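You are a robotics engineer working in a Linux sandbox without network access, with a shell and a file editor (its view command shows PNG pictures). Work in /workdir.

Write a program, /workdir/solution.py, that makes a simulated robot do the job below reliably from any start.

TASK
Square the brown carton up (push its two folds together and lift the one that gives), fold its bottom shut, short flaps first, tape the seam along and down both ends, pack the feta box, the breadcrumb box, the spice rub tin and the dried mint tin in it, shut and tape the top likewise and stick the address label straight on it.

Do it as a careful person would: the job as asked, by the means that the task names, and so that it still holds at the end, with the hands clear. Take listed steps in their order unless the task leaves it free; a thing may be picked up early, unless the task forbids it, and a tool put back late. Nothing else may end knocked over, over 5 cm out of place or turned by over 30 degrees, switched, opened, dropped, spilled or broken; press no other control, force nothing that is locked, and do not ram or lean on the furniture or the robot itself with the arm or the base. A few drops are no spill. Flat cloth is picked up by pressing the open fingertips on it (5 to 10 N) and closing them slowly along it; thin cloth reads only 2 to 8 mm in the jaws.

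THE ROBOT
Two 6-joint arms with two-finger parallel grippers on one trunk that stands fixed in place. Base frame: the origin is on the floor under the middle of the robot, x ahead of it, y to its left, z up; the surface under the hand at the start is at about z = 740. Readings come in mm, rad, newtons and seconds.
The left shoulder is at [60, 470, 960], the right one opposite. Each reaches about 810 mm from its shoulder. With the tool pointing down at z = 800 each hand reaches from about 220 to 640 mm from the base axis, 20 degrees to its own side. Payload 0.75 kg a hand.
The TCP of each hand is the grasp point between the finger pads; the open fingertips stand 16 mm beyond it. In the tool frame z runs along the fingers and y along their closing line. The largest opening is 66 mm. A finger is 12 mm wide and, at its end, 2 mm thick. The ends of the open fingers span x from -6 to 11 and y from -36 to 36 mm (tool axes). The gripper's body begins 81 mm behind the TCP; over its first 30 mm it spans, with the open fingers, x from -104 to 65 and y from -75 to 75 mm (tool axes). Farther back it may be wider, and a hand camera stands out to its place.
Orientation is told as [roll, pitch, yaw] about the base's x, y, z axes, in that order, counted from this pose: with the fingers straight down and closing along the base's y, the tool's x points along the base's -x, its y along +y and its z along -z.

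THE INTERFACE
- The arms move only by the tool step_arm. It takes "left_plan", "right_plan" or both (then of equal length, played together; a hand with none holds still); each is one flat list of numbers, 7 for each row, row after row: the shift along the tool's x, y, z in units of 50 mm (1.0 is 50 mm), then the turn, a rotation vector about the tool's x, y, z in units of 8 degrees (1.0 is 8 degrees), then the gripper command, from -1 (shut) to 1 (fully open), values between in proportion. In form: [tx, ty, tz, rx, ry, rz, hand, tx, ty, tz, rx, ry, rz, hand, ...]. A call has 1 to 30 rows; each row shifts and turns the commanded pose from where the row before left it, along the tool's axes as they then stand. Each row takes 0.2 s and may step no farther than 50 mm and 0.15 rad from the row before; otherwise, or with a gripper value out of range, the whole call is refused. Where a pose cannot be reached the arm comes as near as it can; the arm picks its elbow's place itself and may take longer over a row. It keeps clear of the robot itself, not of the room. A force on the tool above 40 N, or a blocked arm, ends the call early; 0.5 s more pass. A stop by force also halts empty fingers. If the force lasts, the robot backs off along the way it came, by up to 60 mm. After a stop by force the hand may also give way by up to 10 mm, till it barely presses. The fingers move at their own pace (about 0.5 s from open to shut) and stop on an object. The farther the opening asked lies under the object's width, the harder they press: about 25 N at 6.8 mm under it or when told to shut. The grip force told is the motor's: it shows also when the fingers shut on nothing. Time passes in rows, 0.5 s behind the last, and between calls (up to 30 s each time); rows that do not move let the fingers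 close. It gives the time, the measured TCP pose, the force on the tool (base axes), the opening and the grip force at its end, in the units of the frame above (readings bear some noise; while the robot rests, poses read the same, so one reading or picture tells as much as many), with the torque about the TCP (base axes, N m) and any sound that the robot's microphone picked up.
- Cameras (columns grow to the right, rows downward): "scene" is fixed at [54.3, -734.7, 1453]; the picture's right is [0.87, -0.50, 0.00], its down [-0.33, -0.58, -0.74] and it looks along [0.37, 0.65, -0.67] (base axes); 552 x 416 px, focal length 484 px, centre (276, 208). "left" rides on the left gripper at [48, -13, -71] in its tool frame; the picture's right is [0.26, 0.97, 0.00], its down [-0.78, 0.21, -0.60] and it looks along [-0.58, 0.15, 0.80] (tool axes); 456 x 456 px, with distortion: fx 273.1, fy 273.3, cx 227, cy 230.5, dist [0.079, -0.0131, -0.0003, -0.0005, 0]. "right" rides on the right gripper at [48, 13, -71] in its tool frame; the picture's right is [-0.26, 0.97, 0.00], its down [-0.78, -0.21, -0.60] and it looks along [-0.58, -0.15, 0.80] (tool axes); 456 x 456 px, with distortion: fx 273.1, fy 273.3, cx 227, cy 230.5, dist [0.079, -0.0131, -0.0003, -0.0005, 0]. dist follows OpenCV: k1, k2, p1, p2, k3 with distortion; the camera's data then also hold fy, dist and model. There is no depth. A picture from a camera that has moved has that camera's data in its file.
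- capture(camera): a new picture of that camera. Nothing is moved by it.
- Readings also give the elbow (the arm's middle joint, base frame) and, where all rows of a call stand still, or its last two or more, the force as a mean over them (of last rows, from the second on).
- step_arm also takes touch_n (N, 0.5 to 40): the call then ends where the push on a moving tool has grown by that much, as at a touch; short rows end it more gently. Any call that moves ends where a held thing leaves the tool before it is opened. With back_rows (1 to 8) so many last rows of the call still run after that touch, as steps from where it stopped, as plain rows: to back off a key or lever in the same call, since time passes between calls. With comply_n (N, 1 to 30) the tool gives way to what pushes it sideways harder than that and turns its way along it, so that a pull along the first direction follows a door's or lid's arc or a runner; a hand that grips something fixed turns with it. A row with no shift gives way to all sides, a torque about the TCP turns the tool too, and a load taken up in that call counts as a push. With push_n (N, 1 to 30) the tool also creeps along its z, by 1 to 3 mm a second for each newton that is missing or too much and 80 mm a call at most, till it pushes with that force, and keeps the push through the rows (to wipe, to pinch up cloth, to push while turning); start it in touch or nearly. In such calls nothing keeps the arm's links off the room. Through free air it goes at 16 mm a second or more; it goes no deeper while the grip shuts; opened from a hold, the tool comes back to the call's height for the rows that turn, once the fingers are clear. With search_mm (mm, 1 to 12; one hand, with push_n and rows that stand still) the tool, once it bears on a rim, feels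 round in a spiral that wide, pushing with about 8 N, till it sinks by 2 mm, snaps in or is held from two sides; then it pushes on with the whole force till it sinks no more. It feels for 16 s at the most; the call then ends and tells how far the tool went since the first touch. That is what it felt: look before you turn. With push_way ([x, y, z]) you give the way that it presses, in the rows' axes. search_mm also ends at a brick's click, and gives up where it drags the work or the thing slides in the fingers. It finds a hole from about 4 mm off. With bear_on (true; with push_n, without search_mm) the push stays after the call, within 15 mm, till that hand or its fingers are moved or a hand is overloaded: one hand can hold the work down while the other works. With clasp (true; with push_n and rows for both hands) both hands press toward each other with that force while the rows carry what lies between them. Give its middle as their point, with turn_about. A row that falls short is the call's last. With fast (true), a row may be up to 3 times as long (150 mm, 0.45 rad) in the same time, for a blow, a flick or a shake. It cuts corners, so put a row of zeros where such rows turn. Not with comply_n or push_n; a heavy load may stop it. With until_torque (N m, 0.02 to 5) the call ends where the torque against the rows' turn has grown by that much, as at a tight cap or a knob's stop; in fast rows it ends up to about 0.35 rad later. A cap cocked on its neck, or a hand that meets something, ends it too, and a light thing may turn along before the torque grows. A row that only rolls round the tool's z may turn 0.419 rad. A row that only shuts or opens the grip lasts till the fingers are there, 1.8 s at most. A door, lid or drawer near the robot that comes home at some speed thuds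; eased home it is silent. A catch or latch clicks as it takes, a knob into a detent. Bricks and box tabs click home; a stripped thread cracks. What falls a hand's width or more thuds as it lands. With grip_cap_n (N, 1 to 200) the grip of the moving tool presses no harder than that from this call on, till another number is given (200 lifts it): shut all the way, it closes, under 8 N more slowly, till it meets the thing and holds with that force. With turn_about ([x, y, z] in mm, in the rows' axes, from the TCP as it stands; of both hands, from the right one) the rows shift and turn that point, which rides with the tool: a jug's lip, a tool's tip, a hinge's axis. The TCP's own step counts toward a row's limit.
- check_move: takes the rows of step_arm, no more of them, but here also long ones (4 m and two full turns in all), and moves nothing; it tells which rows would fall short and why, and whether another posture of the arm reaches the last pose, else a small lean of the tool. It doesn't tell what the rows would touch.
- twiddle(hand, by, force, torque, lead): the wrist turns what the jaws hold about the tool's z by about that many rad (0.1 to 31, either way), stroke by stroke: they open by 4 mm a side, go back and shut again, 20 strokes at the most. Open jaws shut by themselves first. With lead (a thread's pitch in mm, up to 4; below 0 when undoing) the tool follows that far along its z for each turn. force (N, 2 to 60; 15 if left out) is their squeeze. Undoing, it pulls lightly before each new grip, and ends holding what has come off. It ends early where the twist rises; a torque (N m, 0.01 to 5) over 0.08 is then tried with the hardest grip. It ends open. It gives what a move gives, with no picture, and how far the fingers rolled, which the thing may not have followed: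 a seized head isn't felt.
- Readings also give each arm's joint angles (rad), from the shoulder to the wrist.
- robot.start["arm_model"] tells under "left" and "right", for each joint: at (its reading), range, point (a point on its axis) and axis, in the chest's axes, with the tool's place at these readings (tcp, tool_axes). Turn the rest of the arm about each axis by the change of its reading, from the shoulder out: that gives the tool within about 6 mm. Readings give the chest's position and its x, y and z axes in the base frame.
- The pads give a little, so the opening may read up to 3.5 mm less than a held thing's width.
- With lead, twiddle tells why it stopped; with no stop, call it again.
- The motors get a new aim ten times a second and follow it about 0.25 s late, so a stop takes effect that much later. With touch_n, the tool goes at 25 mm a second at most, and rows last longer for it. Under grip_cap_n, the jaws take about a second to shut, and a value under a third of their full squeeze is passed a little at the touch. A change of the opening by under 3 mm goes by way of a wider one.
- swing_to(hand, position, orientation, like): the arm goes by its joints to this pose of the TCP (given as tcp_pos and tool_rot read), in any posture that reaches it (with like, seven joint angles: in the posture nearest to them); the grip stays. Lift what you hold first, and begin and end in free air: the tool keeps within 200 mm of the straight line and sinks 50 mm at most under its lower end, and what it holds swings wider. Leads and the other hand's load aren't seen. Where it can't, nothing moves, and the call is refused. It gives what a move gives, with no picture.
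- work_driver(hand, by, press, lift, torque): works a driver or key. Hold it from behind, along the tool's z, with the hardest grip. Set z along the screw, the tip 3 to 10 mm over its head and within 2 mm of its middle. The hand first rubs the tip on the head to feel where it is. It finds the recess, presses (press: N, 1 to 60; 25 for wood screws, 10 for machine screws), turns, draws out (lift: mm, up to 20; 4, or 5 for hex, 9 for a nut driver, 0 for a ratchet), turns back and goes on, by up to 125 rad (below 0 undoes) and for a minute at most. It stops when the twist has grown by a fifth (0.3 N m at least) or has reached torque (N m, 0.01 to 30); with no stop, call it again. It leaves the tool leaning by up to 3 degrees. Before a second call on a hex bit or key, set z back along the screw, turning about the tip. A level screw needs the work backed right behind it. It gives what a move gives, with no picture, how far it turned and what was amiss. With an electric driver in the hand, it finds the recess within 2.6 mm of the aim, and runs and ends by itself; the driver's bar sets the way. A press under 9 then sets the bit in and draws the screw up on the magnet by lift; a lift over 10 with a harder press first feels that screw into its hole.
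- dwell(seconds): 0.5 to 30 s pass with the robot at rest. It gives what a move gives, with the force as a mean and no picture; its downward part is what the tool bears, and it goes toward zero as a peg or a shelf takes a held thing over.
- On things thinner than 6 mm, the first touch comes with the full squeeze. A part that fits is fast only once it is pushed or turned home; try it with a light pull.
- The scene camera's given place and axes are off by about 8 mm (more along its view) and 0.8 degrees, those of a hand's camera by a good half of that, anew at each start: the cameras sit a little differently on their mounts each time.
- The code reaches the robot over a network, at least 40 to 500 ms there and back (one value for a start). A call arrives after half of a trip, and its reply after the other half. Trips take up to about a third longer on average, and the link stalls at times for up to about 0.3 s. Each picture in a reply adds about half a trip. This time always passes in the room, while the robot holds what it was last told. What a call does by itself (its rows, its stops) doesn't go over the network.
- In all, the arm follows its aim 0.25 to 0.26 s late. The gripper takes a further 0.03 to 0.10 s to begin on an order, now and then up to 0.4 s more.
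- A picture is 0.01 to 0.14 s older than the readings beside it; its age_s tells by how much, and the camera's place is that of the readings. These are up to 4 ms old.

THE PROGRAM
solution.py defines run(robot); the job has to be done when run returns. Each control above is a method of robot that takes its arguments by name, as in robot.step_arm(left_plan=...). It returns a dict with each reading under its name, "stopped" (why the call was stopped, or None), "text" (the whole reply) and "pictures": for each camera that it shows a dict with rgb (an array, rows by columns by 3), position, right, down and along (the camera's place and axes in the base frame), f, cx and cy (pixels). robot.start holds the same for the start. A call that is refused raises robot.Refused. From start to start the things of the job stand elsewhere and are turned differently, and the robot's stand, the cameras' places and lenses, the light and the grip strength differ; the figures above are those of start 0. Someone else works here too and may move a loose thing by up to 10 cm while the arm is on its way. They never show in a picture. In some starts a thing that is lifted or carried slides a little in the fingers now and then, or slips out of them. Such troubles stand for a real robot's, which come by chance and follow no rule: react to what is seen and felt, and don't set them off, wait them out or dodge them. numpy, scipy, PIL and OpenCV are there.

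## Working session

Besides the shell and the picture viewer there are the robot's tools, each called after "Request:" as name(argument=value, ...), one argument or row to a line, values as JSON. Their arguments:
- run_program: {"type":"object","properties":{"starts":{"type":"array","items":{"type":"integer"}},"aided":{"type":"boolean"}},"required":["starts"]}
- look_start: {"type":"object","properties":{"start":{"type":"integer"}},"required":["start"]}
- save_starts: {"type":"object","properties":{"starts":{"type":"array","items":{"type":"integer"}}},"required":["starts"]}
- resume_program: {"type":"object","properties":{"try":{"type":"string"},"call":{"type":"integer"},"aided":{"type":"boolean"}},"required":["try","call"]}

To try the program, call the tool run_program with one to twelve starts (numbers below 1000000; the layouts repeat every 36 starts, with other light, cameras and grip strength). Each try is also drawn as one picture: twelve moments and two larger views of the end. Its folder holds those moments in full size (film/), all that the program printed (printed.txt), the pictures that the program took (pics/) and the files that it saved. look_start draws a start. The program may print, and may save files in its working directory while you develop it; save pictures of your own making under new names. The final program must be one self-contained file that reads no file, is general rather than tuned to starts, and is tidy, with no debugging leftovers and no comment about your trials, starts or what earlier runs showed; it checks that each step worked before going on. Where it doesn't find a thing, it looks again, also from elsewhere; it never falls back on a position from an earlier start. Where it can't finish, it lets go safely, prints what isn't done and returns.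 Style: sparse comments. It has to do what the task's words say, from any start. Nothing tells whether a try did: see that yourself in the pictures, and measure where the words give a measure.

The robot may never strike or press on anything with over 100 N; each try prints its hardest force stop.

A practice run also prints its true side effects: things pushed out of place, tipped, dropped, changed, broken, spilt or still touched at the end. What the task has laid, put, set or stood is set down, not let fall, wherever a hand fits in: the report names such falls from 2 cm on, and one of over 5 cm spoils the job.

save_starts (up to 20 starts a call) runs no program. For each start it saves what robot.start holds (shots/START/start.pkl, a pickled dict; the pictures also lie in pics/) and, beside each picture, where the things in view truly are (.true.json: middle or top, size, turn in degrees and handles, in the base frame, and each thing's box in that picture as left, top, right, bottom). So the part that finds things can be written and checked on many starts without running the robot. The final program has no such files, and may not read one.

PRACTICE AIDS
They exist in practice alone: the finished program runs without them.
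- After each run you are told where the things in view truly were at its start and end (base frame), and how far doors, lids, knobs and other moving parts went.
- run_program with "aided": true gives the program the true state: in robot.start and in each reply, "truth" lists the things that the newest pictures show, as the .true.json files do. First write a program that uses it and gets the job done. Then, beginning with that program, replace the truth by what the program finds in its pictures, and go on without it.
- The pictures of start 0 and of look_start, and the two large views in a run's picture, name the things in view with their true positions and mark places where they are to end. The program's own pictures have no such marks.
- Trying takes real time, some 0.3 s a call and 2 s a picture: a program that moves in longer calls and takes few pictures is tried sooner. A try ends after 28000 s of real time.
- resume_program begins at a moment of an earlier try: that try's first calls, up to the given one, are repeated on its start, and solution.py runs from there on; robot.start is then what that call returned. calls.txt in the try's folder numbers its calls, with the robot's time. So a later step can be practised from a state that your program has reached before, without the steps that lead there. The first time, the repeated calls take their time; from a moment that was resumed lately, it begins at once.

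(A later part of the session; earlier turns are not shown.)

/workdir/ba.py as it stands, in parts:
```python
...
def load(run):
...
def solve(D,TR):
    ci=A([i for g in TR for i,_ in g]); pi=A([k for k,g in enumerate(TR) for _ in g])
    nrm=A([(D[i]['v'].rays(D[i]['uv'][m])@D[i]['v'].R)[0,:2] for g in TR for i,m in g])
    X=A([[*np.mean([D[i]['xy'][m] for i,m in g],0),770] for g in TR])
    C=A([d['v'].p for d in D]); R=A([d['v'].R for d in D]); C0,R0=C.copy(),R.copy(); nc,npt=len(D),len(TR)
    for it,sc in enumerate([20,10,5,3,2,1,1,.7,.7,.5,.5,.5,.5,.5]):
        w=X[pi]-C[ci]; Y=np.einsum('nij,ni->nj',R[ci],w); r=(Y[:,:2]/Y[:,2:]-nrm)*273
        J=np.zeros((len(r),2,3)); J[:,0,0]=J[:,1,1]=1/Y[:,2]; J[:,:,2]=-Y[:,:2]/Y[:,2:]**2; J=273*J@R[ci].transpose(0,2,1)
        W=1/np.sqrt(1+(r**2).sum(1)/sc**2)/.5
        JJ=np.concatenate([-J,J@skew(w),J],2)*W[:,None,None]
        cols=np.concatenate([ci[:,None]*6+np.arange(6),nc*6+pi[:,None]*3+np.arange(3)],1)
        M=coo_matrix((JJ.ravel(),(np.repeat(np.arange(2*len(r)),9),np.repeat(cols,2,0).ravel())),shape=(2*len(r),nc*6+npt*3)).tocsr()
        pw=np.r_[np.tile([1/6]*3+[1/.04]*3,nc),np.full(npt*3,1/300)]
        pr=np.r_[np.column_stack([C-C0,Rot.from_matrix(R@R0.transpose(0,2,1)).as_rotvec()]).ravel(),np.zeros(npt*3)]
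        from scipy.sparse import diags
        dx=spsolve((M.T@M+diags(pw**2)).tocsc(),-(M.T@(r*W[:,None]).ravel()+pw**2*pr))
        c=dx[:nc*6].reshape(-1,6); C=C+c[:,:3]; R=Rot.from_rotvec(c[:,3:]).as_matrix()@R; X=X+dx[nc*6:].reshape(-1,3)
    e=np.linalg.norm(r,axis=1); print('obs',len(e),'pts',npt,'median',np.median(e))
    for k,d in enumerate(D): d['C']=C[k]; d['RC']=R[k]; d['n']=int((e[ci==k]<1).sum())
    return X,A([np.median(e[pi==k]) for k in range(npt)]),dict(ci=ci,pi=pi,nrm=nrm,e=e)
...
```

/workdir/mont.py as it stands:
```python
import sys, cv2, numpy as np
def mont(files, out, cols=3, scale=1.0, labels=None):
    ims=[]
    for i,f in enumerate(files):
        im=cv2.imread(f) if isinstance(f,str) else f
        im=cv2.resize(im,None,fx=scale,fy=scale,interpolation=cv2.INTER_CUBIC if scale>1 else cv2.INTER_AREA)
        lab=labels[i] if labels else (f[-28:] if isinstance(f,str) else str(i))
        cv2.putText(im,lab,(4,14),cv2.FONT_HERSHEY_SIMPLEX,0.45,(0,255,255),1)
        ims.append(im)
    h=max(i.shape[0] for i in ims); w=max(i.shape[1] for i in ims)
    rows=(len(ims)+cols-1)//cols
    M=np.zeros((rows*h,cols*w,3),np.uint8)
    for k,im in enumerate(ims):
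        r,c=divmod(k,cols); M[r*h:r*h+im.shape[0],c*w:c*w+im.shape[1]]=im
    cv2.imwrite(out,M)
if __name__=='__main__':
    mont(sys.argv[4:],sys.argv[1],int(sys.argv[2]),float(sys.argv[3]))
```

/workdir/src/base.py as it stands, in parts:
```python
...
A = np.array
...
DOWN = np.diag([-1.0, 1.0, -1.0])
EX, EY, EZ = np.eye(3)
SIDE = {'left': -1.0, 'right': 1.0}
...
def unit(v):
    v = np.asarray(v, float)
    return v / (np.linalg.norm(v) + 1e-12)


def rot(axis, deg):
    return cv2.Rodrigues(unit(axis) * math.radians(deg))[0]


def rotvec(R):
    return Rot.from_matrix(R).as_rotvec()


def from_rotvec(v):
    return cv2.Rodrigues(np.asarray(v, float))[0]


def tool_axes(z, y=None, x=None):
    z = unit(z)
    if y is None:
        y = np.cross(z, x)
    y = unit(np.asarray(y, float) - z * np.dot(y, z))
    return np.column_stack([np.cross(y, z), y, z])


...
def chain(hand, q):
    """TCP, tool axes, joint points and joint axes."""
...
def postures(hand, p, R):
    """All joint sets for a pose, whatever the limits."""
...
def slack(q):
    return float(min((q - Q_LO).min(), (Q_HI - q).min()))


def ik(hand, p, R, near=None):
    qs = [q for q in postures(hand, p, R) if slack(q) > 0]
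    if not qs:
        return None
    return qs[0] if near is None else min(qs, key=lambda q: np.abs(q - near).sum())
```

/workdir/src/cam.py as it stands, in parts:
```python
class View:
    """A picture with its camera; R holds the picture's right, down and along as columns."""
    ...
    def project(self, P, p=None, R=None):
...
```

```bash
cd /workdir; cat > src/rig.py <<'E'
class Failed(Exception):
    pass


# Degrees a joint trails its aim: per N m of weight, for friction, and for friction per N m.
SAG = A([0, 0.193, 0.064, 0.575, 0.047, 0])
DRAG = A([0.15, 0.49, 0.108, 0.066, 0.197, 0.18])
DRAG_LOAD = A([0, 0.082, 0.077, 0.267, 0.2, 0])
ROW_TURN = math.radians(8)


def told_pose(reply, hand):
    return A(reply[hand + '_tcp_pos'], float), Rot.from_euler('xyz', reply[hand + '_tool_rot']).as_matrix() @ DOWN


class Arm:
    """Joint angles here are true ones: the readings plus the calibrated offsets."""

    def __init__(self, hand, reply):
        self.hand = hand
        self.offset, self.mount = np.zeros(6), np.zeros(6)
        self.way, self.trim = np.zeros(6), np.zeros(6)
        self.grip, self.load = 1.0, None
        self.read(reply)
        self.aim = told_pose(reply, hand)
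        self.goal = self.q

    def read(self, reply):
        self.reading = np.delete(A(reply[self.hand + '_joint angles'], float), 2)
        self.force = A(reply[self.hand + '_contact_force'], float)
        self.opening = reply[self.hand + '_opening']

    @property
    def q(self):
        return self.reading + self.offset

    @property
    def pose(self):
        return chain(self.hand, self.q)[:2]

    @property
    def target(self):
        return chain(self.hand, self.goal)[:2]

    def solve(self, p, R, near=None):
        near = self.goal if near is None else near
        qs = [q for q in postures(self.hand, p, R) if slack(q - self.offset) > 0]
        return min(qs, key=lambda q: np.abs(q - near).sum()) if qs else None

    def lead(self, q):
        p, R, P, axes = chain(self.hand, q)
        masses = [((P[1] + P[2]) / 2, 0.8, 2), ((P[2] + P[3]) / 2, 0.9, 3), (P[3] + R[:, 2] * 80, 0.9, 6)]
        if self.load is not None:
            masses.append((p + R @ self.load[1], self.load[0], 6))
        g = np.zeros(6)
        for c, m, n in masses:
            r = c - P[:n]
            g[:n] += 0.00981 * m * (r[:, 1] * axes[:n, 0] - r[:, 0] * axes[:n, 1])
        return np.radians(SAG * g + self.way * (DRAG + DRAG_LOAD * np.abs(g)))

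    def row(self, q, grip):
        step = q - self.goal
        self.way = np.clip(self.way + step / 0.001, -1, 1)
        self.trim *= np.exp(-np.abs(step).max() / 0.5)
        self.goal, self.grip = q, grip
        p, R = chain(self.hand, q - self.offset + self.lead(q) + self.trim)[:2]
        p0, R0 = self.aim
        shift, turn = R0.T @ (p - p0), rotvec(R0.T @ R)
        k = min(1.0, 49.0 / (np.linalg.norm(shift) + 1e-9), 0.147 / (np.linalg.norm(turn) + 1e-9))
        self.aim = p0 + R0 @ shift * k, R0 @ from_rotvec(turn * k)
        return [*(shift * k / 50), *(turn * k / ROW_TURN), grip]

    def line(self, points, speed=25.0, turn=6.0):
        """Rows (joints, grip) through poses (p, R) or (p, R, grip), at mm and degrees a row."""
        (p, R), q, grip, rows = self.target, self.goal, self.grip, []
        for point in points:
            p1, R1 = A(point[0], float), point[1]
            grip = point[2] if len(point) > 2 else grip
            v = rotvec(R.T @ R1)
            n = max(1, math.ceil(max(np.linalg.norm(p1 - p) / speed, math.degrees(np.linalg.norm(v)) / turn) - 1e-3))
            for t in np.arange(1, n + 1) / n:
                nxt = self.solve(p + (p1 - p) * t, R @ from_rotvec(v * t), q)
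                if nxt is None or np.abs(nxt - q).max() > 0.7:
                    raise Failed(f'the {self.hand} arm cannot reach {np.round(p + (p1 - p) * t)}')
                q = nxt
                rows.append((q, grip))
            p, R = p1, R1
        return rows

    def swing(self, stations, speed=36.0, grip=None):
        """Rows that go by the joints through the given postures."""
        q, rows = self.goal, []
        for q1 in stations:
            poses = [chain(self.hand, q + (q1 - q) * t)[:2] for t in np.linspace(0, 1, 7)]
            need = max(max(np.linalg.norm(a[0] - b[0]) / speed, np.linalg.norm(rotvec(a[1].T @ b[1])) / (speed / 290))
                       for a, b in zip(poses, poses[1:]))
            n = max(1, math.ceil(max(6 * need, np.abs(q1 - q).max() / 0.16)))
            rows += [(q + (q1 - q) * t, self.grip if grip is None else grip) for t in np.arange(1, n + 1) / n]
            q = q1
        return rows

    def camera(self, shot):
        """True place and axes of the hand camera for a shot (joint readings, told place, told axes)."""
        reading, place, axes = shot
        p0, R0 = chain(self.hand, reading)[:2]
        p, R = chain(self.hand, reading + self.offset)[:2]
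        return p + R @ (R0.T @ (place - p0) + self.mount[:3]), R @ from_rotvec(self.mount[3:]) @ R0.T @ axes


class Rig:
    def __init__(self, robot):
        self.robot = robot
        self.left, self.right = Arm('left', robot.start), Arm('right', robot.start)
        self.arms = {'left': self.left, 'right': self.right}
        self.reply = robot.start

    def call(self, name, **args):
        reply = getattr(self.robot, name)(**args)
        if 'left_tcp_pos' in reply:
            self.reply = reply
            for arm in self.arms.values():
                arm.read(reply)
        return reply

    def play(self, plans, rest=0, **options):
        """Runs {arm: rows} together; returns why it stopped, or None."""
        n = max(len(rows) for rows in plans.values()) + rest
        for start in range(0, n, 30):
            args = {}
            for arm, rows in plans.items():
                part = [rows[min(i, len(rows) - 1)] for i in range(start, min(start + 30, n))]
                args[arm.hand + '_plan'] = [float(x) for q, grip in part for x in arm.row(q, grip)]
            stopped = self.call('step_arm', **args, **options)['stopped']
            if stopped:
                for arm in plans:
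                    arm.aim, arm.goal = told_pose(self.reply, arm.hand), arm.q
                return stopped
        return None

    def go(self, arm, *points, speed=25.0, turn=6.0, rest=0, **options):
        return self.play({arm: arm.line(points, speed, turn)}, rest, **options)

    def settle(self, *arms, tolerance=1.2):
        """Trims the aim until the free hands stand where they should."""
        for _ in range(3):
            off = [a for a in arms if np.linalg.norm(a.pose[0] - a.target[0]) > tolerance]
            if not off:
                return
            for arm in off:
                miss = arm.goal - arm.q
                back = (miss * arm.way < 0) & (np.abs(miss) > 0.0015)
                arm.trim += np.where(back, 0.3, 1.0) * miss
                arm.way = np.where(back, np.sign(miss), arm.way)
            self.play({arm: [(arm.goal, arm.grip)] for arm in off})

    def fingers(self, arm, opening, rest=1, **options):
        return self.play({arm: [(arm.goal, grip_for(opening))]}, rest, **options)

    def look(self, arm):
        view = View(self.call('capture', camera=arm.hand)['pictures'][arm.hand])
        view.arm, view.shot = arm, (arm.reading, view.p, view.R)
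        view.p, view.R = arm.camera(view.shot)
        return view


def grip_for(opening):
    return float(np.clip(opening / 33.0 - 1, -1, 1))


def camera_frame(hand):
    s = SIDE[hand]
    right = unit([-0.26 * s, 0.97, 0])
    along = A([-0.58, -0.15 * s, 0.80])
    along = unit(along - right * (along @ right))
    return A([48.0, 13.0 * s, -71.0]), np.column_stack([right, np.cross(along, right), along])


def gaze(hand, eye, target, ahead):
    """Tool pose with the camera at eye, looking at target, the picture's bottom toward ahead."""
    place, axes = camera_frame(hand)
    along = unit(A(target, float) - A(eye, float))
    right = unit(np.cross(A(ahead, float), along))
    R = np.column_stack([right, np.cross(along, right), along]) @ axes.T
    return A(eye, float) - R @ place, R
E
cat > src/calib.py <<'E'
ERROR_SPREAD = np.r_[np.radians([1.2, 0.15, 0.15, 2.5, 1.5, 3.0]), [4.0] * 3, np.radians([0.45] * 3)]


def finger_mask(view):
    """255 where the open fingers leave the picture free."""
    dark = (cv2.blur(view.rgb, (3, 3)).max(2) < 75).astype(np.uint8)
    dark[:150] = 0
    dark = cv2.morphologyEx(dark, cv2.MORPH_OPEN, np.ones((9, 9)))
    _, parts = cv2.connectedComponents(dark)
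    border = np.unique(np.r_[parts[:, 0], parts[:, -1], parts[-1]])
    return np.where(np.isin(parts, border[border > 0]), 0, 255).astype(np.uint8)


def level_features(view):
    """SIFT features of the picture as laid onto the level of the goods."""
    scale, level, corner = 0.9, 775.0, A([220.0, -700.0])
    grid = np.stack(np.meshgrid(np.arange(620), np.arange(1330)), -1) * scale + corner
    P = np.dstack([grid, np.full(grid.shape[:2], level)])
    uv = view.project(P).astype(np.float32)
    flat = cv2.remap(cv2.cvtColor(view.rgb, cv2.COLOR_RGB2GRAY), uv, None, cv2.INTER_CUBIC)
    free = cv2.remap(finger_mask(view), uv, None, cv2.INTER_NEAREST)
    free[((P - view.p) @ view.R[:, 2] < 50) | (np.linalg.norm(P - view.p, axis=2) > 620)] = 0
    keys, codes = cv2.SIFT_create(1500, contrastThreshold=0.015).detectAndCompute(flat, cv2.erode(free, np.ones((17, 17))))
    if len(keys) < 10:
        return None
    xy = A([k.pt for k in keys]) * scale + corner
    rays = (np.column_stack([xy, np.full(len(xy), level)]) - view.p) @ view.R
    return dict(xy=xy, seen=rays[:, :2] / rays[:, 2:], codes=codes, angle=A([k.angle for k in keys]))


def feature_tracks(features):
    parent = {}

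    def root(a):
        while parent.setdefault(a, a) != a:
            a = parent[a]
        return a

    matcher = cv2.BFMatcher()
    for i, a in enumerate(features):
        for j, b in enumerate(features[:i]):
            if a is None or b is None:
                continue
            pairs = A([(m.queryIdx, m.trainIdx) for m, n in matcher.knnMatch(a['codes'], b['codes'], 2)
                       if m.distance < 0.75 * n.distance], int).reshape(-1, 2)
            near = np.linalg.norm(a['xy'][pairs[:, 0]] - b['xy'][pairs[:, 1]], axis=1) < 120
            upright = np.abs((a['angle'][pairs[:, 0]] - b['angle'][pairs[:, 1]] + 180) % 360 - 180) < 25
            pairs = pairs[near & upright]
            if len(pairs) < 12:
                continue
            _, good = cv2.findEssentialMat(a['seen'][pairs[:, 0]], b['seen'][pairs[:, 1]], np.eye(3), cv2.RANSAC, 0.99, 0.004)
            if good is not None and good.sum() >= 10:
                for m, n in pairs[good.ravel() > 0]:
                    parent[root((i, m))] = root((j, n))
    groups = {}
    for key in list(parent):
        groups.setdefault(root(key), []).append(key)
    return [g for g in groups.values() if len({i for i, _ in g}) == len(g) > 1]


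def camera_jacobian(view):
    """How the camera's place and turn change with the arm's 12 errors."""
    _, R, P, axes = chain(view.arm.hand, view.shot[0] + view.arm.offset)
    J = np.zeros((6, 12))
    J[:3, :6], J[3:, :6] = np.cross(axes, view.p - P).T, axes.T
    J[:3, 6:9] = J[3:, 9:] = R
    return J


def adjust(arms, views, features):
    """Fits joint offsets and camera mounts to the features; returns the errors' covariance."""
    tracks = feature_tracks(features)
    if len(tracks) < 30:
        return np.diag(np.tile(ERROR_SPREAD, 2) ** 2)
    cam = A([i for g in tracks for i, _ in g])
    point = A([k for k, g in enumerate(tracks) for _ in g])
    seen = A([features[i]['seen'][m] for g in tracks for i, m in g])
    X = A([[*np.mean([features[i]['xy'][m] for i, m in g], 0), 770.0] for g in tracks])
    prior = np.tile(ERROR_SPREAD, 2) ** -2.0
    for scale in (30, 20, 10, 6, 4, 3, 2, 1.5, 1, 1, 0.7, 0.7, 0.6, 0.6):
        JV = np.zeros((len(views), 6, 24))
        for k, view in enumerate(views):
            first = 12 * arms.index(view.arm)
            JV[k, :, first:first + 12] = camera_jacobian(view)
        R, w = A([v.R for v in views])[cam], X[point] - A([v.p for v in views])[cam]
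        Y = np.einsum('nij,ni->nj', R, w)
        Y[:, 2] = np.maximum(Y[:, 2], 30)
        miss = (Y[:, :2] / Y[:, 2:] - seen) * 273
        JX = np.zeros((len(cam), 2, 3))
        JX[:, 0, 0] = JX[:, 1, 1] = 1 / Y[:, 2]
        JX[:, :, 2] = -Y[:, :2] / Y[:, 2:] ** 2
        weight = 2 / np.sqrt(1 + (miss ** 2).sum(1) / scale ** 2)
        JX = 273 * weight[:, None, None] * JX @ R.transpose(0, 2, 1)
        JE = np.concatenate([-JX, np.cross(JX, w[:, None])], 2) @ JV[cam]
        miss *= weight[:, None]
        V, W, g = np.tile(np.eye(3) * 1e-4, (len(X), 1, 1)), np.zeros((len(X), 24, 3)), np.zeros((len(X), 3))
        np.add.at(V, point, JX.transpose(0, 2, 1) @ JX)
        np.add.at(W, point, JE.transpose(0, 2, 1) @ JX)
        np.add.at(g, point, np.einsum('nij,ni->nj', JX, miss))
        Vi = np.linalg.inv(V)
        errors = np.concatenate([np.r_[a.offset, a.mount] for a in arms])
        H = np.einsum('nia,nib->ab', JE, JE) - np.einsum('nak,nbk->ab', W @ Vi, W) + np.diag(prior)
        step = -np.linalg.solve(H, np.einsum('nia,ni->a', JE, miss) - np.einsum('nak,nk->a', W @ Vi, g) + prior * errors)
        X -= np.einsum('nij,nj->ni', Vi, g + np.einsum('nak,a->nk', W, step))
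        for arm, e in zip(arms, (errors + step).reshape(2, 12)):
            arm.goal = arm.goal + e[:6] - arm.offset
            arm.offset, arm.mount = e[:6], e[6:]
        for view in views:
            view.p, view.R = view.arm.camera(view.shot)
    return np.linalg.inv(H)
E
cat > pickviews.py <<'E'
for f in ('base','cam','rig','calib'): exec(open(f'src/{f}.py').read())
np.set_printoptions(suppress=True, linewidth=170)
rng=np.random.default_rng(0)
HANDPTS=A([[x,y,z] for x in (-104,65) for y in (-75,75) for z in (-81,-111)]+[[0,36,16],[0,-36,16],[-140,0,-90],[-140,0,-150]])
def cloud(yb): 
    return np.vstack([np.column_stack([rng.uniform(290,470,40),rng.uniform(yb-90,yb+90,40),np.full(40,787)]),np.column_stack([rng.uniform(530,630,25),rng.uniform(yb*.7-70,yb*.7+10,25),np.full(25,815)]),
      np.column_stack([rng.uniform(280,680,25),rng.uniform(-600,400,25),np.full(25,742)])])
clouds=[cloud(20),cloud(160),cloud(300)]
cands=[]
for h in SIDE:
    n=0
    while n<160:
        tgt=A([rng.uniform(400,480),rng.uniform(60,220) if h=='left' else rng.uniform(-50,180),770.])
        eye=tgt+A([rng.uniform(-220,120),rng.uniform(-170,170)-SIDE[h]*110,rng.uniform(240,380)]); a=rng.uniform(-2.3,2.3)
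        p,R=gaze(h,eye,tgt,[math.cos(a),math.sin(a),0]); q=ik(h,p,R,A([.7,.1,1.4,0,1.6,.7]))
        if q is None or slack(q)<.2 or (p+HANDPTS@R.T)[:,2].min()<930 or p[0]>540 or p[0]<230 or q[4]<.4 or abs(q[3])>1.5 or q[2]<.5: continue
        pl,ax=camera_frame(h); C=p+R@pl; RC=R@ax; _,_,P,axs=chain(h,q); J=np.zeros((6,24)); k=0 if h=='left' else 12
        J[:3,k:k+6]=np.cross(axs,C-P).T; J[3:,k:k+6]=axs.T; J[:3,k+6:k+9]=R; J[3:,k+9:k+12]=R
        blocks=[]
        for X in clouds:
            w=X-C; Y=w@RC; uv=Y[:,:2]/Y[:,2:]; vis=(Y[:,2]>0)&(abs(uv)<.78).all(1)&((uv[:,1]<-.25)|(abs(uv[:,0])<.36)); d=np.linalg.norm(w,axis=1)
            wt=vis*np.clip((560-d)/200,0,1)*np.clip((-w[:,2]/d-.5)/.25,0,1)
            JX=np.zeros((len(X),2,3)); JX[:,0,0]=JX[:,1,1]=1/Y[:,2]; JX[:,:,2]=-Y[:,:2]/Y[:,2:]**2; JX=273*2*wt[:,None,None]*JX@RC.T
            JE=np.concatenate([-JX,np.cross(JX,w[:,None])],2)@J
            blocks.append((np.einsum('nia,nib->ab',JE,JE),JE.transpose(0,2,1)@JX,JX.transpose(0,2,1)@JX))
        cands.append((h,q,blocks)); n+=1
tests=[]
for h in SIDE:
    k=0 if h=='left' else 12
    for p,R in [([420,-200*SIDE[h],800],DOWN),([420,-100,850],tool_axes([0,SIDE[h],-.6],y=EX)),([420,-100,900],tool_axes([1,SIDE[h]*.3,-.1],y=EY))]:
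        q=ik(h,A(p,float),R); _,_,P,axs=chain(h,q); J=np.zeros((3,24)); J[:,k:k+6]=np.cross(axs,A(p)-P).T; tests.append(J)
T=np.vstack(tests); prior=np.diag(np.tile(ERROR_SPREAD,2)**-2.)
def cost(S):
    c=[]
    for i in range(3):
        U,W,V=[sum(cands[s][2][i][k] for s in S) for k in range(3)]
        H=U-np.einsum('nak,nbk->ab',W@np.linalg.inv(V+1e-4*np.eye(3)),W)+prior; c.append(np.trace(T@np.linalg.solve(H,T.T))/6)
    return np.sqrt(c)
S=list(rng.choice(160,6))+list(160+rng.choice(160,6))
for rep in range(3):
    for i in range(12):
        S[i]=min((c for c in range(160*(i>5),160*(i>5)+160) if c not in S[:i]+S[i+1:]),key=lambda c:(cost(S[:i]+[c]+S[i+1:])**2).sum())
    print(cost(S))
import itertools
for h,ss in (('left',S[:6]),('right',S[6:])):
    q0=A([.8,.2,1.3,0,1.6,.8]); best=min(itertools.permutations(ss),key=lambda o:sum(abs(a-b).max() for a,b in zip([q0]+[cands[s][1] for s in o],[cands[s][1] for s in o]+[q0])))
    qs=[cands[s][1] for s in best]
    print(h,[np.degrees(q).round().astype(int).tolist() for q in qs]); print([chain(h,q)[0].round().tolist() for q in qs])
    print('lowest',[round(min((lambda c:(c[0]+HANDPTS@c[1].T)[:,2].min())(chain(h,a+(b-a)*t)) for t in np.linspace(0,1,9))) for a,b in zip([q0]+qs,qs+[q0])])
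E
time python3 pickviews.py
```

```text
[0.56375138 0.53033868 0.60635748]
[0.51742757 0.47911503 0.55947984]
[0.53609915 0.46544353 0.55129483]
left [[36, 42, 50, 27, 95, 50], [19, 11, 94, 38, 62, 94], [43, 15, 95, 27, 37, 122], [30, -31, 143, 61, 26, 66], [13, 35, 68, 44, 108, -9], [81, 0, 116, -45, 88, -19]]
[[432.0, 93.0, 958.0], [463.0, 220.0, 1007.0], [410.0, 71.0, 974.0], [303.0, 239.0, 1026.0], [443.0, 245.0, 983.0], [241.0, 218.0, 1000.0]]
lowest [936, 936, 956, 956, 943, 927, 954]
right [[27, 37, 57, 52, 84, 67], [39, 17, 79, 23, 47, 136], [62, 50, 33, 2, 63, 136], [58, 23, 90, 44, 25, 50], [58, 38, 48, -25, 73, -81], [72, 45, 46, -34, 111, -21]]
[[473.0, -86.0, 1016.0], [465.0, -74.0, 1053.0], [375.0, 131.0, 979.0], [318.0, 65.0, 972.0], [443.0, -0.0, 1011.0], [311.0, -50.0, 971.0]]
lowest [968, 968, 952, 935, 935, 944, 944]
real	0m12.473s
user	0m11.656s
sys	0m0.289s
```

```bash
cd /workdir; cat >> src/calib.py <<'E'


SURVEY = {'left': [[36, 42, 50, 27, 95, 50], [19, 11, 94, 38, 62, 94], [43, 15, 95, 27, 37, 122],
                   [30, -31, 143, 61, 26, 66], [13, 35, 68, 44, 108, -9], [75, 0, 112, -40, 88, -19]],
          'right': [[27, 37, 57, 52, 84, 67], [39, 17, 79, 23, 47, 136], [62, 50, 33, 2, 63, 136],
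                    [58, 23, 90, 44, 25, 50], [58, 38, 48, -25, 73, -81], [72, 45, 46, -34, 111, -21]]}
PARKED = np.radians([15, -8, 92, 0, 96, 15])


def calibrate(rig):
    """The hands look at the table from many postures; that tells where they truly are."""
    views = []
    for arm, other in ((rig.left, rig.right), (rig.right, rig.left)):
        for k, posture in enumerate(SURVEY[arm.hand]):
            plans = {arm: arm.swing([np.radians(posture)])}
            if k == 0:
                plans[other] = other.swing([PARKED], speed=42)
                plans[arm] = [(arm.goal, arm.grip)] * 4 + plans[arm]
            rig.play(plans, rest=1)
            views.append(rig.look(arm))
    spread = adjust([rig.left, rig.right], views, [level_features(v) for v in views])
    rig.spread = spread
    return views
E
cat > src/dev.py <<'E'
import pickle, time, os, sys, traceback
np.set_printoptions(suppress=True, linewidth=170, precision=2)
class DevRig(Rig):
    def __init__(s, robot, resume=None):
        Rig.__init__(s, robot); s.n = 0; s.log = []; s.views = []; s.mem = {}; s.truth = {}
        s.note(robot.start)
        if resume:
            st = pickle.load(open(resume, 'rb')); s.n = st['n']; s.mem = st['mem']
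            for h in SIDE: s.arms[h].__dict__.update(st[h])
    def note(s, o):
        for t in o.get('truth') or []: s.truth[t['name']] = t
    def call(s, name, **kw):
        s.n += 1
        o = Rig.call(s, name, **kw); s.note(o)
        s.log.append((s.n, name, kw, {k: v for k, v in o.items() if k != 'pictures'}, {h: dict(a.__dict__) for h, a in s.arms.items()}))
        if o.get('stopped'): print(s.n, 'STOP', o['stopped'][:160])
        for k in o:
            if 'sound' in k or 'heard' in k: print(s.n, 'SOUND', o[k])
        return o
    def look(s, arm):
        v = Rig.look(s, arm); s.keep(v, arm.hand); return v
    def keep(s, v, cam):
        s.views.append(dict(n=s.n, cam=cam, view={k: x for k, x in v.__dict__.items() if k != 'arm'}, truth=s.log[-1][3].get('truth'), arms={h: dict(a.__dict__) for h, a in s.arms.items()}))
    def scene(s):
        v = View(s.call('capture', camera='scene')['pictures']['scene']); s.keep(v, 'scene'); return v
    def mark(s, tag):
        pickle.dump(dict(n=s.n, mem=s.mem, **{h: a.__dict__ for h, a in s.arms.items()}), open(f'ck_{tag}.pkl', 'wb')); print('MARK', tag, s.n)
    def show(s, tag='', *arms):
        for a in arms or s.arms.values():
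            p, R = a.pose; g, G = a.target
            print(s.n, tag, a.hand[0], p.round(0), 'err', (p-g).round(1), np.degrees(rotvec(R @ G.T)).round(1), 'F', a.force.round(0), 'op', a.opening)
    def angles(s, tag=''):
        T = {t['name']: t for t in s.log[-1][3].get('truth') or []}
        c = T.get('brown carton')
        print(s.n, tag, (c['centre'], c['yaw'], c['tilt']) if c else '-', ' '.join(''.join(w[:2] if i == 0 else w[0] for i, w in enumerate(n.split()[2:]))+f"={t['now']:.0f}" for n, t in sorted(T.items()) if 'now' in t))
    def save(s):
        pickle.dump(dict(log=s.log, views=s.views), open('log.pkl', 'wb'))
def run(robot):
    rig = DevRig(robot, globals().get('RESUME'))
    try: experiment(rig)
    except Exception: traceback.print_exc(file=sys.stdout, limit=-3)
    finally: rig.save()
E
cat > mk.sh <<'E'
#!/bin/bash
cd /workdir; cat $(for f in base cam rig calib see job; do [ -f src/$f.py ] && echo src/$f.py; done) src/dev.py $1 > solution.py; python3 -m py_compile solution.py
E
chmod +x mk.sh
cat > exp3.py <<'E'
def experiment(rig):
    t=time.time(); calibrate(rig); L,Rr=rig.left,rig.right
    print('time',time.time()-t)
    for a in (L,Rr): print(np.degrees(a.offset), a.mount[:3], np.degrees(a.mount[3:]))
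    print(np.degrees(np.sqrt(np.diag(rig.spread)))[[0,3,4,5,12,15,16,17]])
    rig.play({Rr:Rr.swing([Rr.solve(A([400,-280,1000.]),DOWN,PARKED)])},rest=1); rig.show('',Rr); rig.look(Rr); rig.scene()
    rig.mark('cal')
    c=A(rig.truth['brown carton']['centre'])
    P=A([c[0],c[1]-150,0])
    for z in (900,800,775): rig.go(Rr,(P+[0,0,z],DOWN)); rig.show('down',Rr)
    rig.settle(Rr); rig.show('settled',Rr)
    for z in range(772,752,-3): rig.go(Rr,(P+[0,0,z],DOWN),rest=1); rig.show('press',Rr)
    rig.go(Rr,(P+[0,0,790],DOWN)); rig.show('up',Rr)
    rig.go(Rr,(P+[0,0,750],DOWN),speed=5,touch_n=3); rig.show('touch',Rr); print(rig.reply['text'][:300])
    rig.go(Rr,(P+[0,0,790],DOWN)); rig.show('up',Rr)
    rig.go(Rr,(P+[0,0,780],DOWN)); rig.show('down',Rr)
    for d in ([0,50,780],[50,50,780],[50,0,780],[0,0,780],[0,0,900]): rig.go(Rr,(P+d,DOWN)); rig.show('sq',Rr)
E
./mk.sh exp3.py
```

```text
(no output)
```

Request:
run_program(
  starts=[1],
  aided=true,
)

```text
start 1: the program ran to its end; ended at 75 s after 49 calls; force stops 0; side effects: none; picture: runs/005_start1/film.png
truly, at the start (base frame, mm): brown carton middle [403.0, -144.0, 742.0], turned -74.0 degrees; feta box middle [328.0, 136.0, 766.0], turned 81.0 degrees; brown carton inside top [360.0, -156.0, 823.0], turned -74.0 degrees; breadcrumb box middle [422.0, 120.0, 768.0], turned 81.0 degrees; spice rub tin middle [346.0, 244.0, 767.0], turned -9.0 degrees; dried mint tin middle [440.0, 229.0, 769.0], turned -9.0 degrees; address label middle [597.0, 118.0, 815.0], turned -73.0 degrees; goods board middle [383.0, 175.0, 744.0], turned -9.0 degrees; brown carton left bottom flap middle [309.0, -134.0, 748.0], turned to 0.0 degrees (shut 90.0, open 0.0); brown carton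 left wall middle [393.0, -110.0, 748.0], turned to 2.0 degrees (shut 90.0, open 0.0); brown carton front bottom flap middle [315.0, -169.0, 742.0], turned to 0.0 degrees (shut 90.0, open 0.0); brown carton left top flap middle [477.0, -86.0, 748.0], turned to 0.0 degrees (shut 90.0, open 0.0); brown carton front top flap middle [491.0, -118.0, 742.0], turned to 0.0 degrees (shut 90.0, open 0.0); brown carton back bottom flap middle [360.0, -323.0, 751.0], turned to 0.0 degrees (shut 90.0, open 0.0); brown carton back wall middle [447.0, -297.0, 751.0], turned to 178.0 degrees (shut 90.0, open 0.0); label feeder middle [622.0, 126.0, 777.0], turned -73.0 degrees
truly, at the end (base frame, mm): brown carton middle [405.0, -142.0, 742.0], turned -73.0 degrees; feta box middle [328.0, 136.0, 766.0], turned 81.0 degrees; brown carton inside top [362.0, -154.0, 823.0], turned -73.0 degrees; breadcrumb box middle [422.0, 120.0, 768.0], turned 81.0 degrees; spice rub tin middle [346.0, 244.0, 767.0], turned -9.0 degrees; dried mint tin middle [440.0, 229.0, 769.0], turned -9.0 degrees; address label middle [597.0, 118.0, 815.0], turned -73.0 degrees; brown carton back wall middle [450.0, -295.0, 751.0], turned to 178.0 degrees (shut 90.0, open 0.0); brown carton back bottom flap middle [363.0, -321.0, 751.0], turned to 0.0 degrees (shut 90.0, open 0.0); brown carton back top flap middle [538.0, -269.0, 751.0], turned to 0.0 degrees (shut 90.0, open 0.0); brown carton front bottom flap middle [317.0, -168.0, 742.0], turned to 0.1 degrees (shut 90.0, open 0.0); brown carton left wall middle [395.0, -108.0, 748.0], turned to 2.0 degrees (shut 90.0, open 0.0); brown carton left bottom flap middle [311.0, -133.0, 748.0], turned to 0.0 degrees (shut 90.0, open 0.0); red tape gun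 middle [419.0, -513.0, 769.0], turned 14.0 degrees; brown carton front top flap middle [493.0, -116.0, 742.0], turned to 0.0 degrees (shut 90.0, open 0.0); brown carton left top flap middle [479.0, -83.0, 748.0], turned to 0.0 degrees (shut 90.0, open 0.0)
truly, parts that move: brown carton left bottom flap turns from 90 (shut) to 0 (open) degrees: 0 at the start, 0 to 0 on the way, 0 at the end; brown carton left wall turns from 90 (shut) to 0 (open) degrees: 2 at the start, 2 to 2 on the way, 2 at the end; brown carton front bottom flap turns from 90 (shut) to 0 (open) degrees: 0 at the start, 0 to 0.1 on the way, 0.1 at the end; brown carton left top flap turns from 90 (shut) to 0 (open) degrees: 0 at the start, 0 to 0 on the way, 0 at the end; brown carton front top flap turns from 90 (shut) to 0 (open) degrees: 0 at the start, 0 to 0 on the way, 0 at the end; brown carton back bottom flap turns from 90 (shut) to 0 (open) degrees: 0 at the start, 0 to 0 on the way, 0 at the end; brown carton back wall turns from 90 (shut) to 0 (open) degrees: 178 at the start, 178 to 178 on the way, 178 at the end; brown carton back top flap turns from 90 (shut) to 0 (open) degrees: 0 at the start, 0 to 0 on the way, 0 at the end
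 [0.07 0.02 0.22]
[ 1.35 -0.11 -0.08 -3.18  0.5   3.15] [ 0.41 -2.67  4.07] [-0.06 -0.09  0.29]
[0.01 0.01 0.01 0.44 0.01 0.01 0.01 0.44]
25  r [ 400. -280. 1008.] err [ 0.3 -0.4  7.7] [ 0.9 -1.  -0. ] F [8. 4. 3.] op 65.9
MARK cal 27
28 down r [ 404. -292.  908.] err [1.1 1.7 7.8] [ 0.8 -0.6  0.2] F [1. 1. 3.] op 65.9
29 down r [ 406. -291.  808.] err [3.4 3.4 8.2] [ 1.  -0.6  0. ] F [3. 2. 3.] op 65.9
30 down r [ 407. -290.  782.] err [3.9 3.9 7.5] [ 1.1 -1.  -0.1] F [0. 0. 3.] op 65.9
33 settled r [ 403. -294.  775.] err [ 0.1 -0.4  0.1] [-0.1  0.  -0.1] F [ 5.  4. -4.] op 65.9
34 press r [ 403. -295.  772.] err [ 0.3 -0.6  0.4] [-0.1 -0.  -0. ] F [1. 0. 3.] op 65.9
35 press r [ 403. -295.  771.] err [-0.3 -0.9  1.8] [-0.2  0.   0.1] F [-1.  0.  7.] op 65.9
36 press r [ 403. -294.  771.] err [-0.  -0.5  4.8] [-0.  -0.   0.3] F [-5. -3. 14.] op 65.5
37 press r [ 404. -294.  770.] err [ 0.5 -0.2  7. ] [ 0.  -0.2  0.4] F [-6. -4. 19.] op 65.1
38 press r [ 404. -294.  770.] err [ 1.3  0.5 10.1] [ 0.2 -0.4  0.6] F [-8. -5. 25.] op 65.1
39 press r [ 405. -293.  770.] err [ 1.6  0.7 13.1] [ 0.3 -0.5  0.6] F [-11.  -7.  28.] op 65.1
40 press r [ 406. -292.  770.] err [ 3.3  1.5 16.5] [ 0.5 -0.9  0.8] F [-13.  -8.  32.] op 65.1
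41 up r [ 404. -294.  791.] err [1.  0.  1.1] [ 0.  -0.2  0.2] F [-1. -2. -5.] op 65.9
42 STOP stopped in row 2 (right hand): the force on the tool changed by as much as was asked; the commanded pose now lies on the row's line, as far along as the tool go
42 touch r [ 402. -294.  788.] err [0. 0. 0.] [0. 0. 0.] F [-4. -2. -1.] op 65.9
time_s: 66.9
left_tcp_pos: [362.7, 390.5, 1107.2]
left_tool_rot: [-0.019, -0.026, 0.004]
left_contact_force: [1.0, -0.4, 0.9]
left_torque: [0.09, 0.17, -0.02]
left_opening: 65.9
left_gripper_force: 0.1
left_joint angles: [0.25, -0.164, 0.0, 1.599, 0.012, 1.679, 0.253]
left_elbow: [69.0, 468.0, 1266.
43 up r [ 405. -294.  795.] err [ 2.4 -0.3  5.4] [-0.1 -0.6  0. ] F [ 3.  2. -4.] op 65.9
44 down r [ 407. -294.  787.] err [4.5 0.3 6.5] [ 0.  -1.   0.2] F [1. 1. 3.] op 65.9
45 sq r [ 407. -245.  786.] err [ 3.9 -0.8  5.7] [-0.2 -0.7  0.2] F [-7. -4.  1.] op 65.9
46 sq r [ 456. -244.  789.] err [3.  0.2 9.2] [-0.1 -0.7 -0.1] F [-8. -3.  0.] op 65.9
47 sq r [ 459. -293.  791.] err [ 5.9  1.3 11.1] [ 0.3 -1.   0.2] F [ 9.  3. -3.] op 65.9
48 sq r [ 411. -291.  792.] err [ 8.1  2.9 11.8] [ 0.5 -1.2 -0. ] F [ 8.  3. -4.] op 65.9
49 sq r [ 405. -294.  910.] err [2.  0.5 9.8] [ 0.5 -1.1 -0.2] F [-1. -1. -5.] op 65.9
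```

```bash
cd /workdir; head -8 runs/005_start1/printed.txt; python3 - <<'E'
import pickle
L=pickle.load(open('runs/005_start1/log.pkl','rb'))
for n,name,kw,o,a in L['log']:
    if o.get('stopped'): print(o['stopped']); print([k for k in o]); print(o['text'][-400:])
E
```

```text
time 79.97932243347168
[ 0.98  0.05 -0.74 -2.56  2.15 -1.31] [-1.78  0.49 -1.31] [0.07 0.02 0.22]
[ 1.35 -0.11 -0.08 -3.18  0.5   3.15] [ 0.41 -2.67  4.07] [-0.06 -0.09  0.29]
[0.01 0.01 0.01 0.44 0.01 0.01 0.01 0.44]
25  r [ 400. -280. 1008.] err [ 0.3 -0.4  7.7] [ 0.9 -1.  -0. ] F [8. 4. 3.] op 65.9
MARK cal 27
28 down r [ 404. -292.  908.] err [1.1 1.7 7.8] [ 0.8 -0.6  0.2] F [1. 1. 3.] op 65.9
29 down r [ 406. -291.  808.] err [3.4 3.4 8.2] [ 1.  -0.6  0. ] F [3. 2. 3.] op 65.9
stopped in row 2 (right hand): the force on the tool changed by as much as was asked; the commanded pose now lies on the row's line, as far along as the tool got
['stopped', 'text', 'time_s', 'left_tcp_pos', 'left_tool_rot', 'left_contact_force', 'left_torque', 'left_opening', 'left_gripper_force', 'left_joint angles', 'left_elbow', 'right_tcp_pos', 'right_tool_rot', 'right_contact_force', 'right_torque', 'right_opening', 'right_gripper_force', 'right_joint angles', 'right_elbow', "right joints allow a turn about the tool's z of", 'chest position', 'chest axes', 'stopped in row 2 (right hand)', 'truth']
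438, 0.0, 1.955, 0.054, 0.752, 0.422]
right_elbow: [222.8, -391.0, 1206.0]
right joints allow a turn about the tool's z of: [2.618, -3.491]
chest position: [-0.1, 0.1, 960.0]
chest axes: [[1.0, 0.0, 0.0], [0.0, 1.0, 0.0], [0.0, 0.0, 1.0]]
stopped in row 2 (right hand): the force on the tool changed by as much as was asked; the commanded pose now lies on the row's line, as far along as the tool got
```

```bash
cd /workdir; cat > lib.py <<'E'
import os, pickle, sys
for f in ('base','cam','rig','calib','see','job'):
    if os.path.exists(f'/workdir/src/{f}.py'): exec(compile(open(f'/workdir/src/{f}.py').read(),f'/workdir/src/{f}.py','exec'))
from mont import mont
np.set_printoptions(suppress=True, linewidth=170, precision=2)
import glob
def rundir(run): return sorted(glob.glob(f'/workdir/runs/{run}*'))[0]
def mkarm(d):
    a=Arm.__new__(Arm); a.__dict__.update(d); return a
def loadrun(run):
    L=pickle.load(open(rundir(run)+'/log.pkl','rb')); V=[]; last=L['log'][-1][4]
    arms={h:mkarm(last[h]) for h in SIDE}
    for e in L['views']:
        v=View.__new__(View); v.__dict__.update(e['view']); v.n=e['n']; v.cam=e['cam']; v.truth={t['name']:t for t in e['truth'] or []}; v.arms={h:mkarm(e['arms'][h]) for h in SIDE}
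        for h in SIDE: v.arms[h].offset=arms[h].offset
        if v.cam!='scene': v.arm=arms[v.cam]; v.p,v.R=v.arm.camera(v.shot)
        V.append(v)
    return L['log'],V,arms
def bgr(v): return cv2.cvtColor(v.rgb,cv2.COLOR_RGB2BGR)
def draw(im,v,P,col=(0,255,0),closed=True,k=1):
    P=A(P,float); Q=np.vstack([np.linspace(a,b,8) for a,b in zip(P,np.roll(P,-1,0))][:None if closed else -1])
    if (((Q-v.p)@v.R[:,2])<10).any(): return
    cv2.polylines(im,[(((v.project(Q)+.5)*k-.5)*16).astype(np.int32)],False,col,1,cv2.LINE_AA,4)
def outline(t):
    s=A(t['size']); c=A(t['centre'])
    if 'tin' in t['name']: a=np.linspace(0,2*np.pi,24); P=np.column_stack([np.cos(a)*s[0]/2,np.sin(a)*s[0]/2,np.full(24,s[2]/2)])
    else: P=A([[-1,-1,1],[1,-1,1],[1,1,1],[-1,1,1]])*s/2
    return P@rot(EZ,t['yaw']).T+c
def flat_outline(T):
    t=T['brown carton']; return A([[-115,-131,10],[275,-131,10],[275,131,10],[-115,131,10]])@rot(EZ,t['yaw']).T+t['centre']
def upright(im,v): return im if v.cam=='scene' else cv2.rotate(im,cv2.ROTATE_180)
def sheet(run,out='v/a.png',cols=4,scale=.8,ns=None):
    log,V,arms=loadrun(run); V=[v for v in V if ns is None or v.n in ns]
    mont([upright(bgr(v),v) for v in V],out,cols,scale,[f'{v.n} {v.cam}' for v in V])
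E
python3 - <<'E'
exec(open('lib.py').read())
log,V,arms=loadrun('005'); T={}
for v in V: T.update(v.truth)
ims=[]
for v in V[0:1]+V[5:6]+V[8:9]+V[11:]:
    im=cv2.resize(bgr(v),None,fx=1.2,fy=1.2)
    for n in ('feta box','breadcrumb box','spice rub tin','dried mint tin','address label','goods board'): draw(im,v,outline(T[n]),k=1.2)
    draw(im,v,flat_outline(T),k=1.2); ims.append(upright(im,v))
mont(ims,'v/a.png',3,1)
E
```

```text
(no output)
```

View /workdir/v/a.png

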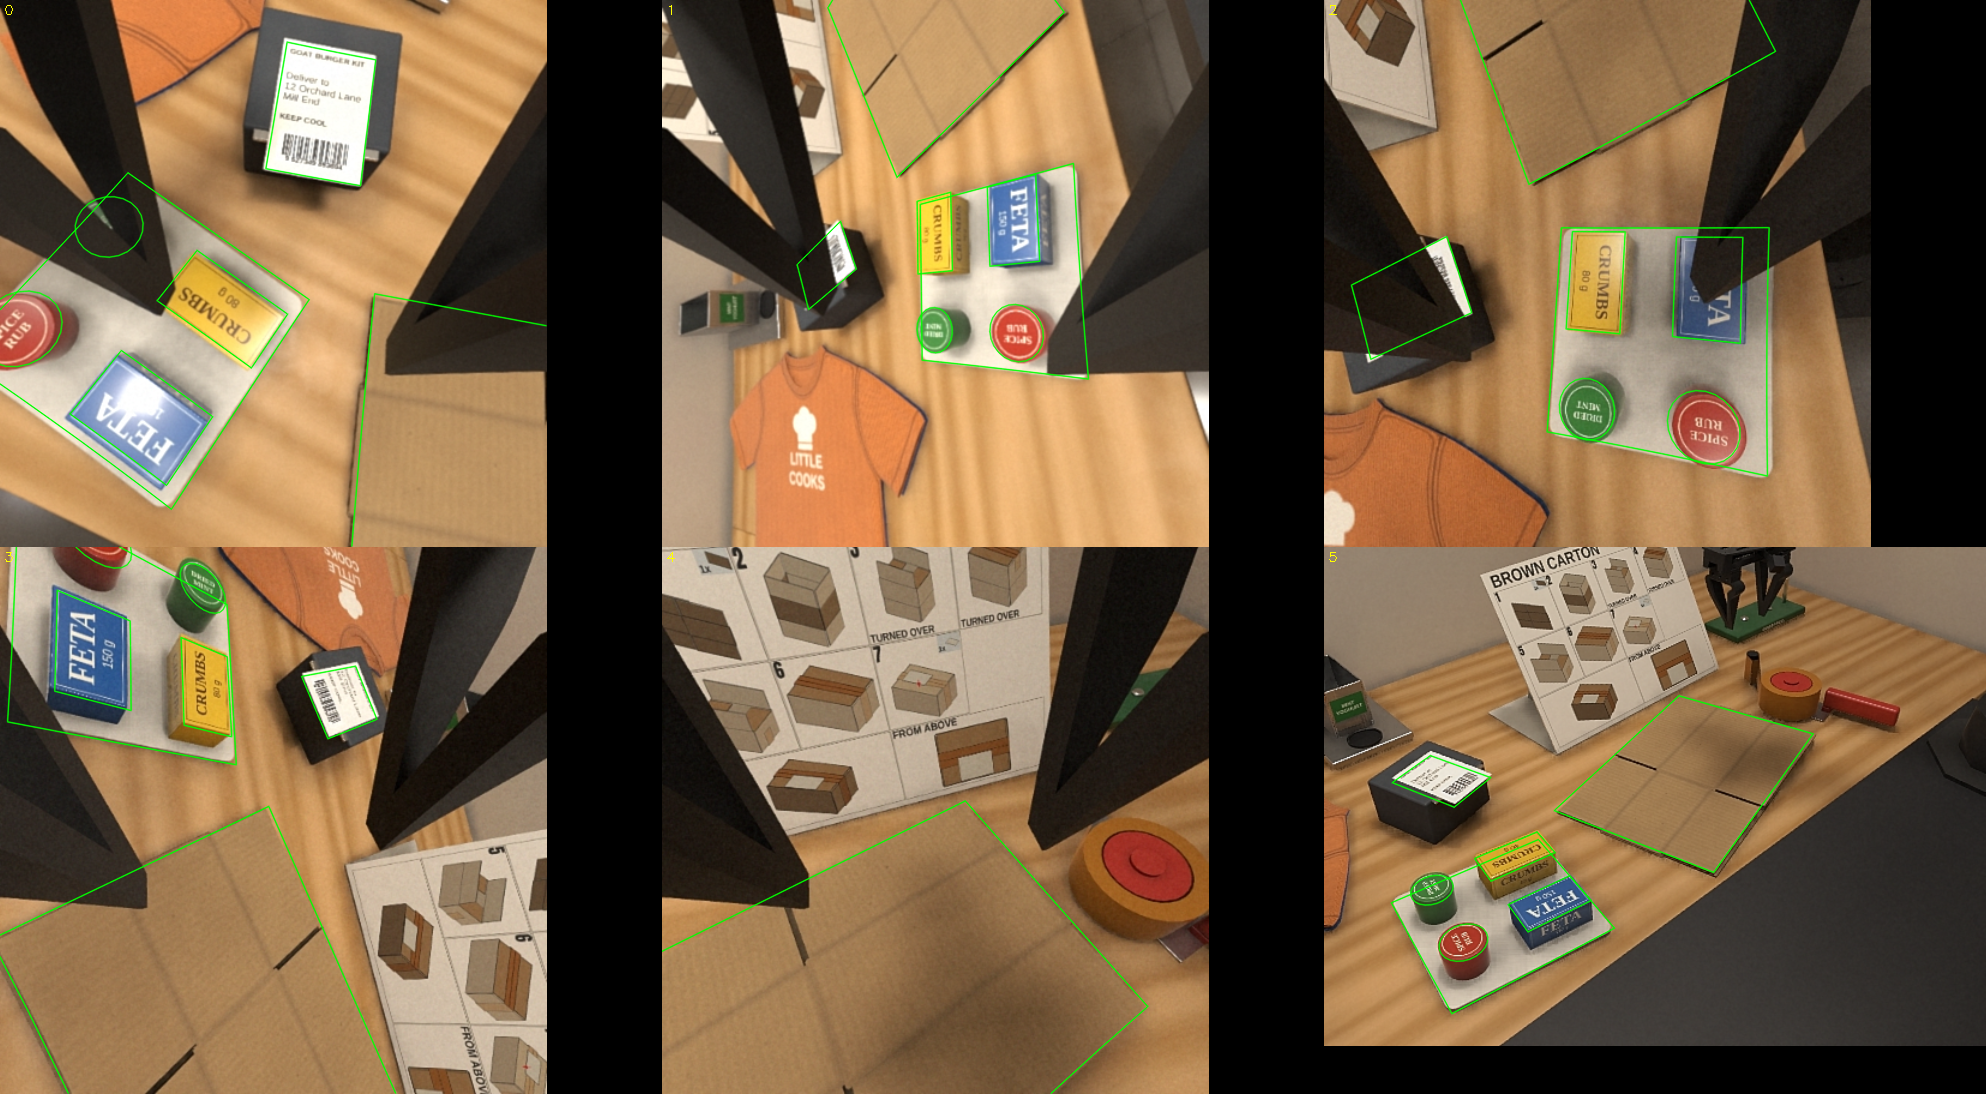

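```bash
cd /workdir; cat > chkcal.py <<'E'
exec(open('lib.py').read())
def heights(V,F,T,hands):
    tr=feature_tracks(F); out={}
    for hs in hands:
        Z={}
        for g in tr:
            g=[(i,m) for i,m in g if V[i].cam in hs]
            if len(g)<3: continue
            D=A([unit(V[i].R@np.r_[F[i]['seen'][m],1]) for i,m in g]); C=A([V[i].p for i,m in g])
            M=np.eye(3)-D[:,:,None]*D[:,None]; X=np.linalg.solve(M.sum(0),np.einsum('nij,nj->i',M,C))
            e=np.linalg.norm(np.einsum('nij,nj->ni',M,X-C),axis=1).max()
            if e>1.5: continue
            for n in ('feta box','breadcrumb box','spice rub tin','dried mint tin','address label'):
                t=T[n]; l=rot(EZ,t['yaw']).T@(X-t['centre'])
                if (abs(l[:2])<A(t['size'][:2])/2-5).all(): Z.setdefault(n[:4],[]).append(l[2]-t['size'][2]/2)
        print('  ',hs,{n:(round(float(np.median(z)),1),len(z)) for n,z in Z.items()})
if __name__=='__main__':
  for run in sys.argv[1:]:
    log,V,arms=loadrun(run); T={}
    for v in V: T.update(v.truth)
    V=V[:12]
    for a in arms.values(): a.offset=np.zeros(6); a.mount=np.zeros(6)
    for v in V: v.p,v.R=v.arm.camera(v.shot)
    F=[level_features(v) for v in V]; print([len(f['xy']) for f in F])
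    for sp in (.15,.5):
        ERROR_SPREAD[1:3]=np.radians(sp)
        adjust(list(arms.values()),V,F)
        for a in arms.values(): print(np.degrees(a.offset), a.mount[:3], np.degrees(a.mount[3:]))
        heights(V,F,T,[('left',),('right',),('left','right')])
    tr=feature_tracks(F); print(len(tr),np.bincount([i for g in tr for i,_ in g]),np.bincount([len(g) for g in tr]))
E
python3 chkcal.py 005
```

```text
[844, 1063, 676, 1140, 955, 1034, 1154, 1258, 1109, 1291, 1334, 1241]
[ 0.98  0.05 -0.74 -2.56  2.15 -1.31] [-1.78  0.49 -1.31] [0.07 0.02 0.22]
[ 1.35 -0.11 -0.08 -3.18  0.5   3.15] [ 0.41 -2.67  4.07] [-0.06 -0.09  0.29]
   ('left',) {'feta': (4.1, 43), 'brea': (4.5, 60), 'addr': (5.8, 36), 'spic': (4.2, 15), 'drie': (4.5, 8)}
   ('right',) {'feta': (4.1, 46), 'brea': (4.2, 62), 'addr': (5.8, 37), 'drie': (5.1, 16), 'spic': (5.0, 20)}
   ('left', 'right') {'feta': (3.8, 75), 'spic': (4.9, 41), 'brea': (4.3, 99), 'addr': (5.9, 126), 'drie': (5.0, 28)}
[ 0.98  0.07 -0.76 -2.56  2.15 -1.3 ] [-1.75  0.48 -1.29] [0.07 0.01 0.22]
[ 1.35 -0.1  -0.09 -3.18  0.5   3.15] [ 0.4  -2.67  4.07] [-0.06 -0.09  0.29]
   ('left',) {'feta': (4.0, 43), 'brea': (4.5, 60), 'addr': (5.7, 36), 'spic': (4.2, 15), 'drie': (4.5, 8)}
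   ('right',) {'feta': (4.1, 46), 'brea': (4.2, 62), 'addr': (5.7, 37), 'drie': (5.0, 16), 'spic': (4.9, 20)}
   ('left', 'right') {'feta': (3.8, 75), 'spic': (4.8, 41), 'brea': (4.2, 99), 'addr': (5.8, 126), 'drie': (5.0, 28)}
1006 [243 301 169 261 302 239 279 412 147 285 408 253] [  0   0 523 196  86  83  36  29  20  15  10   4   4]
```

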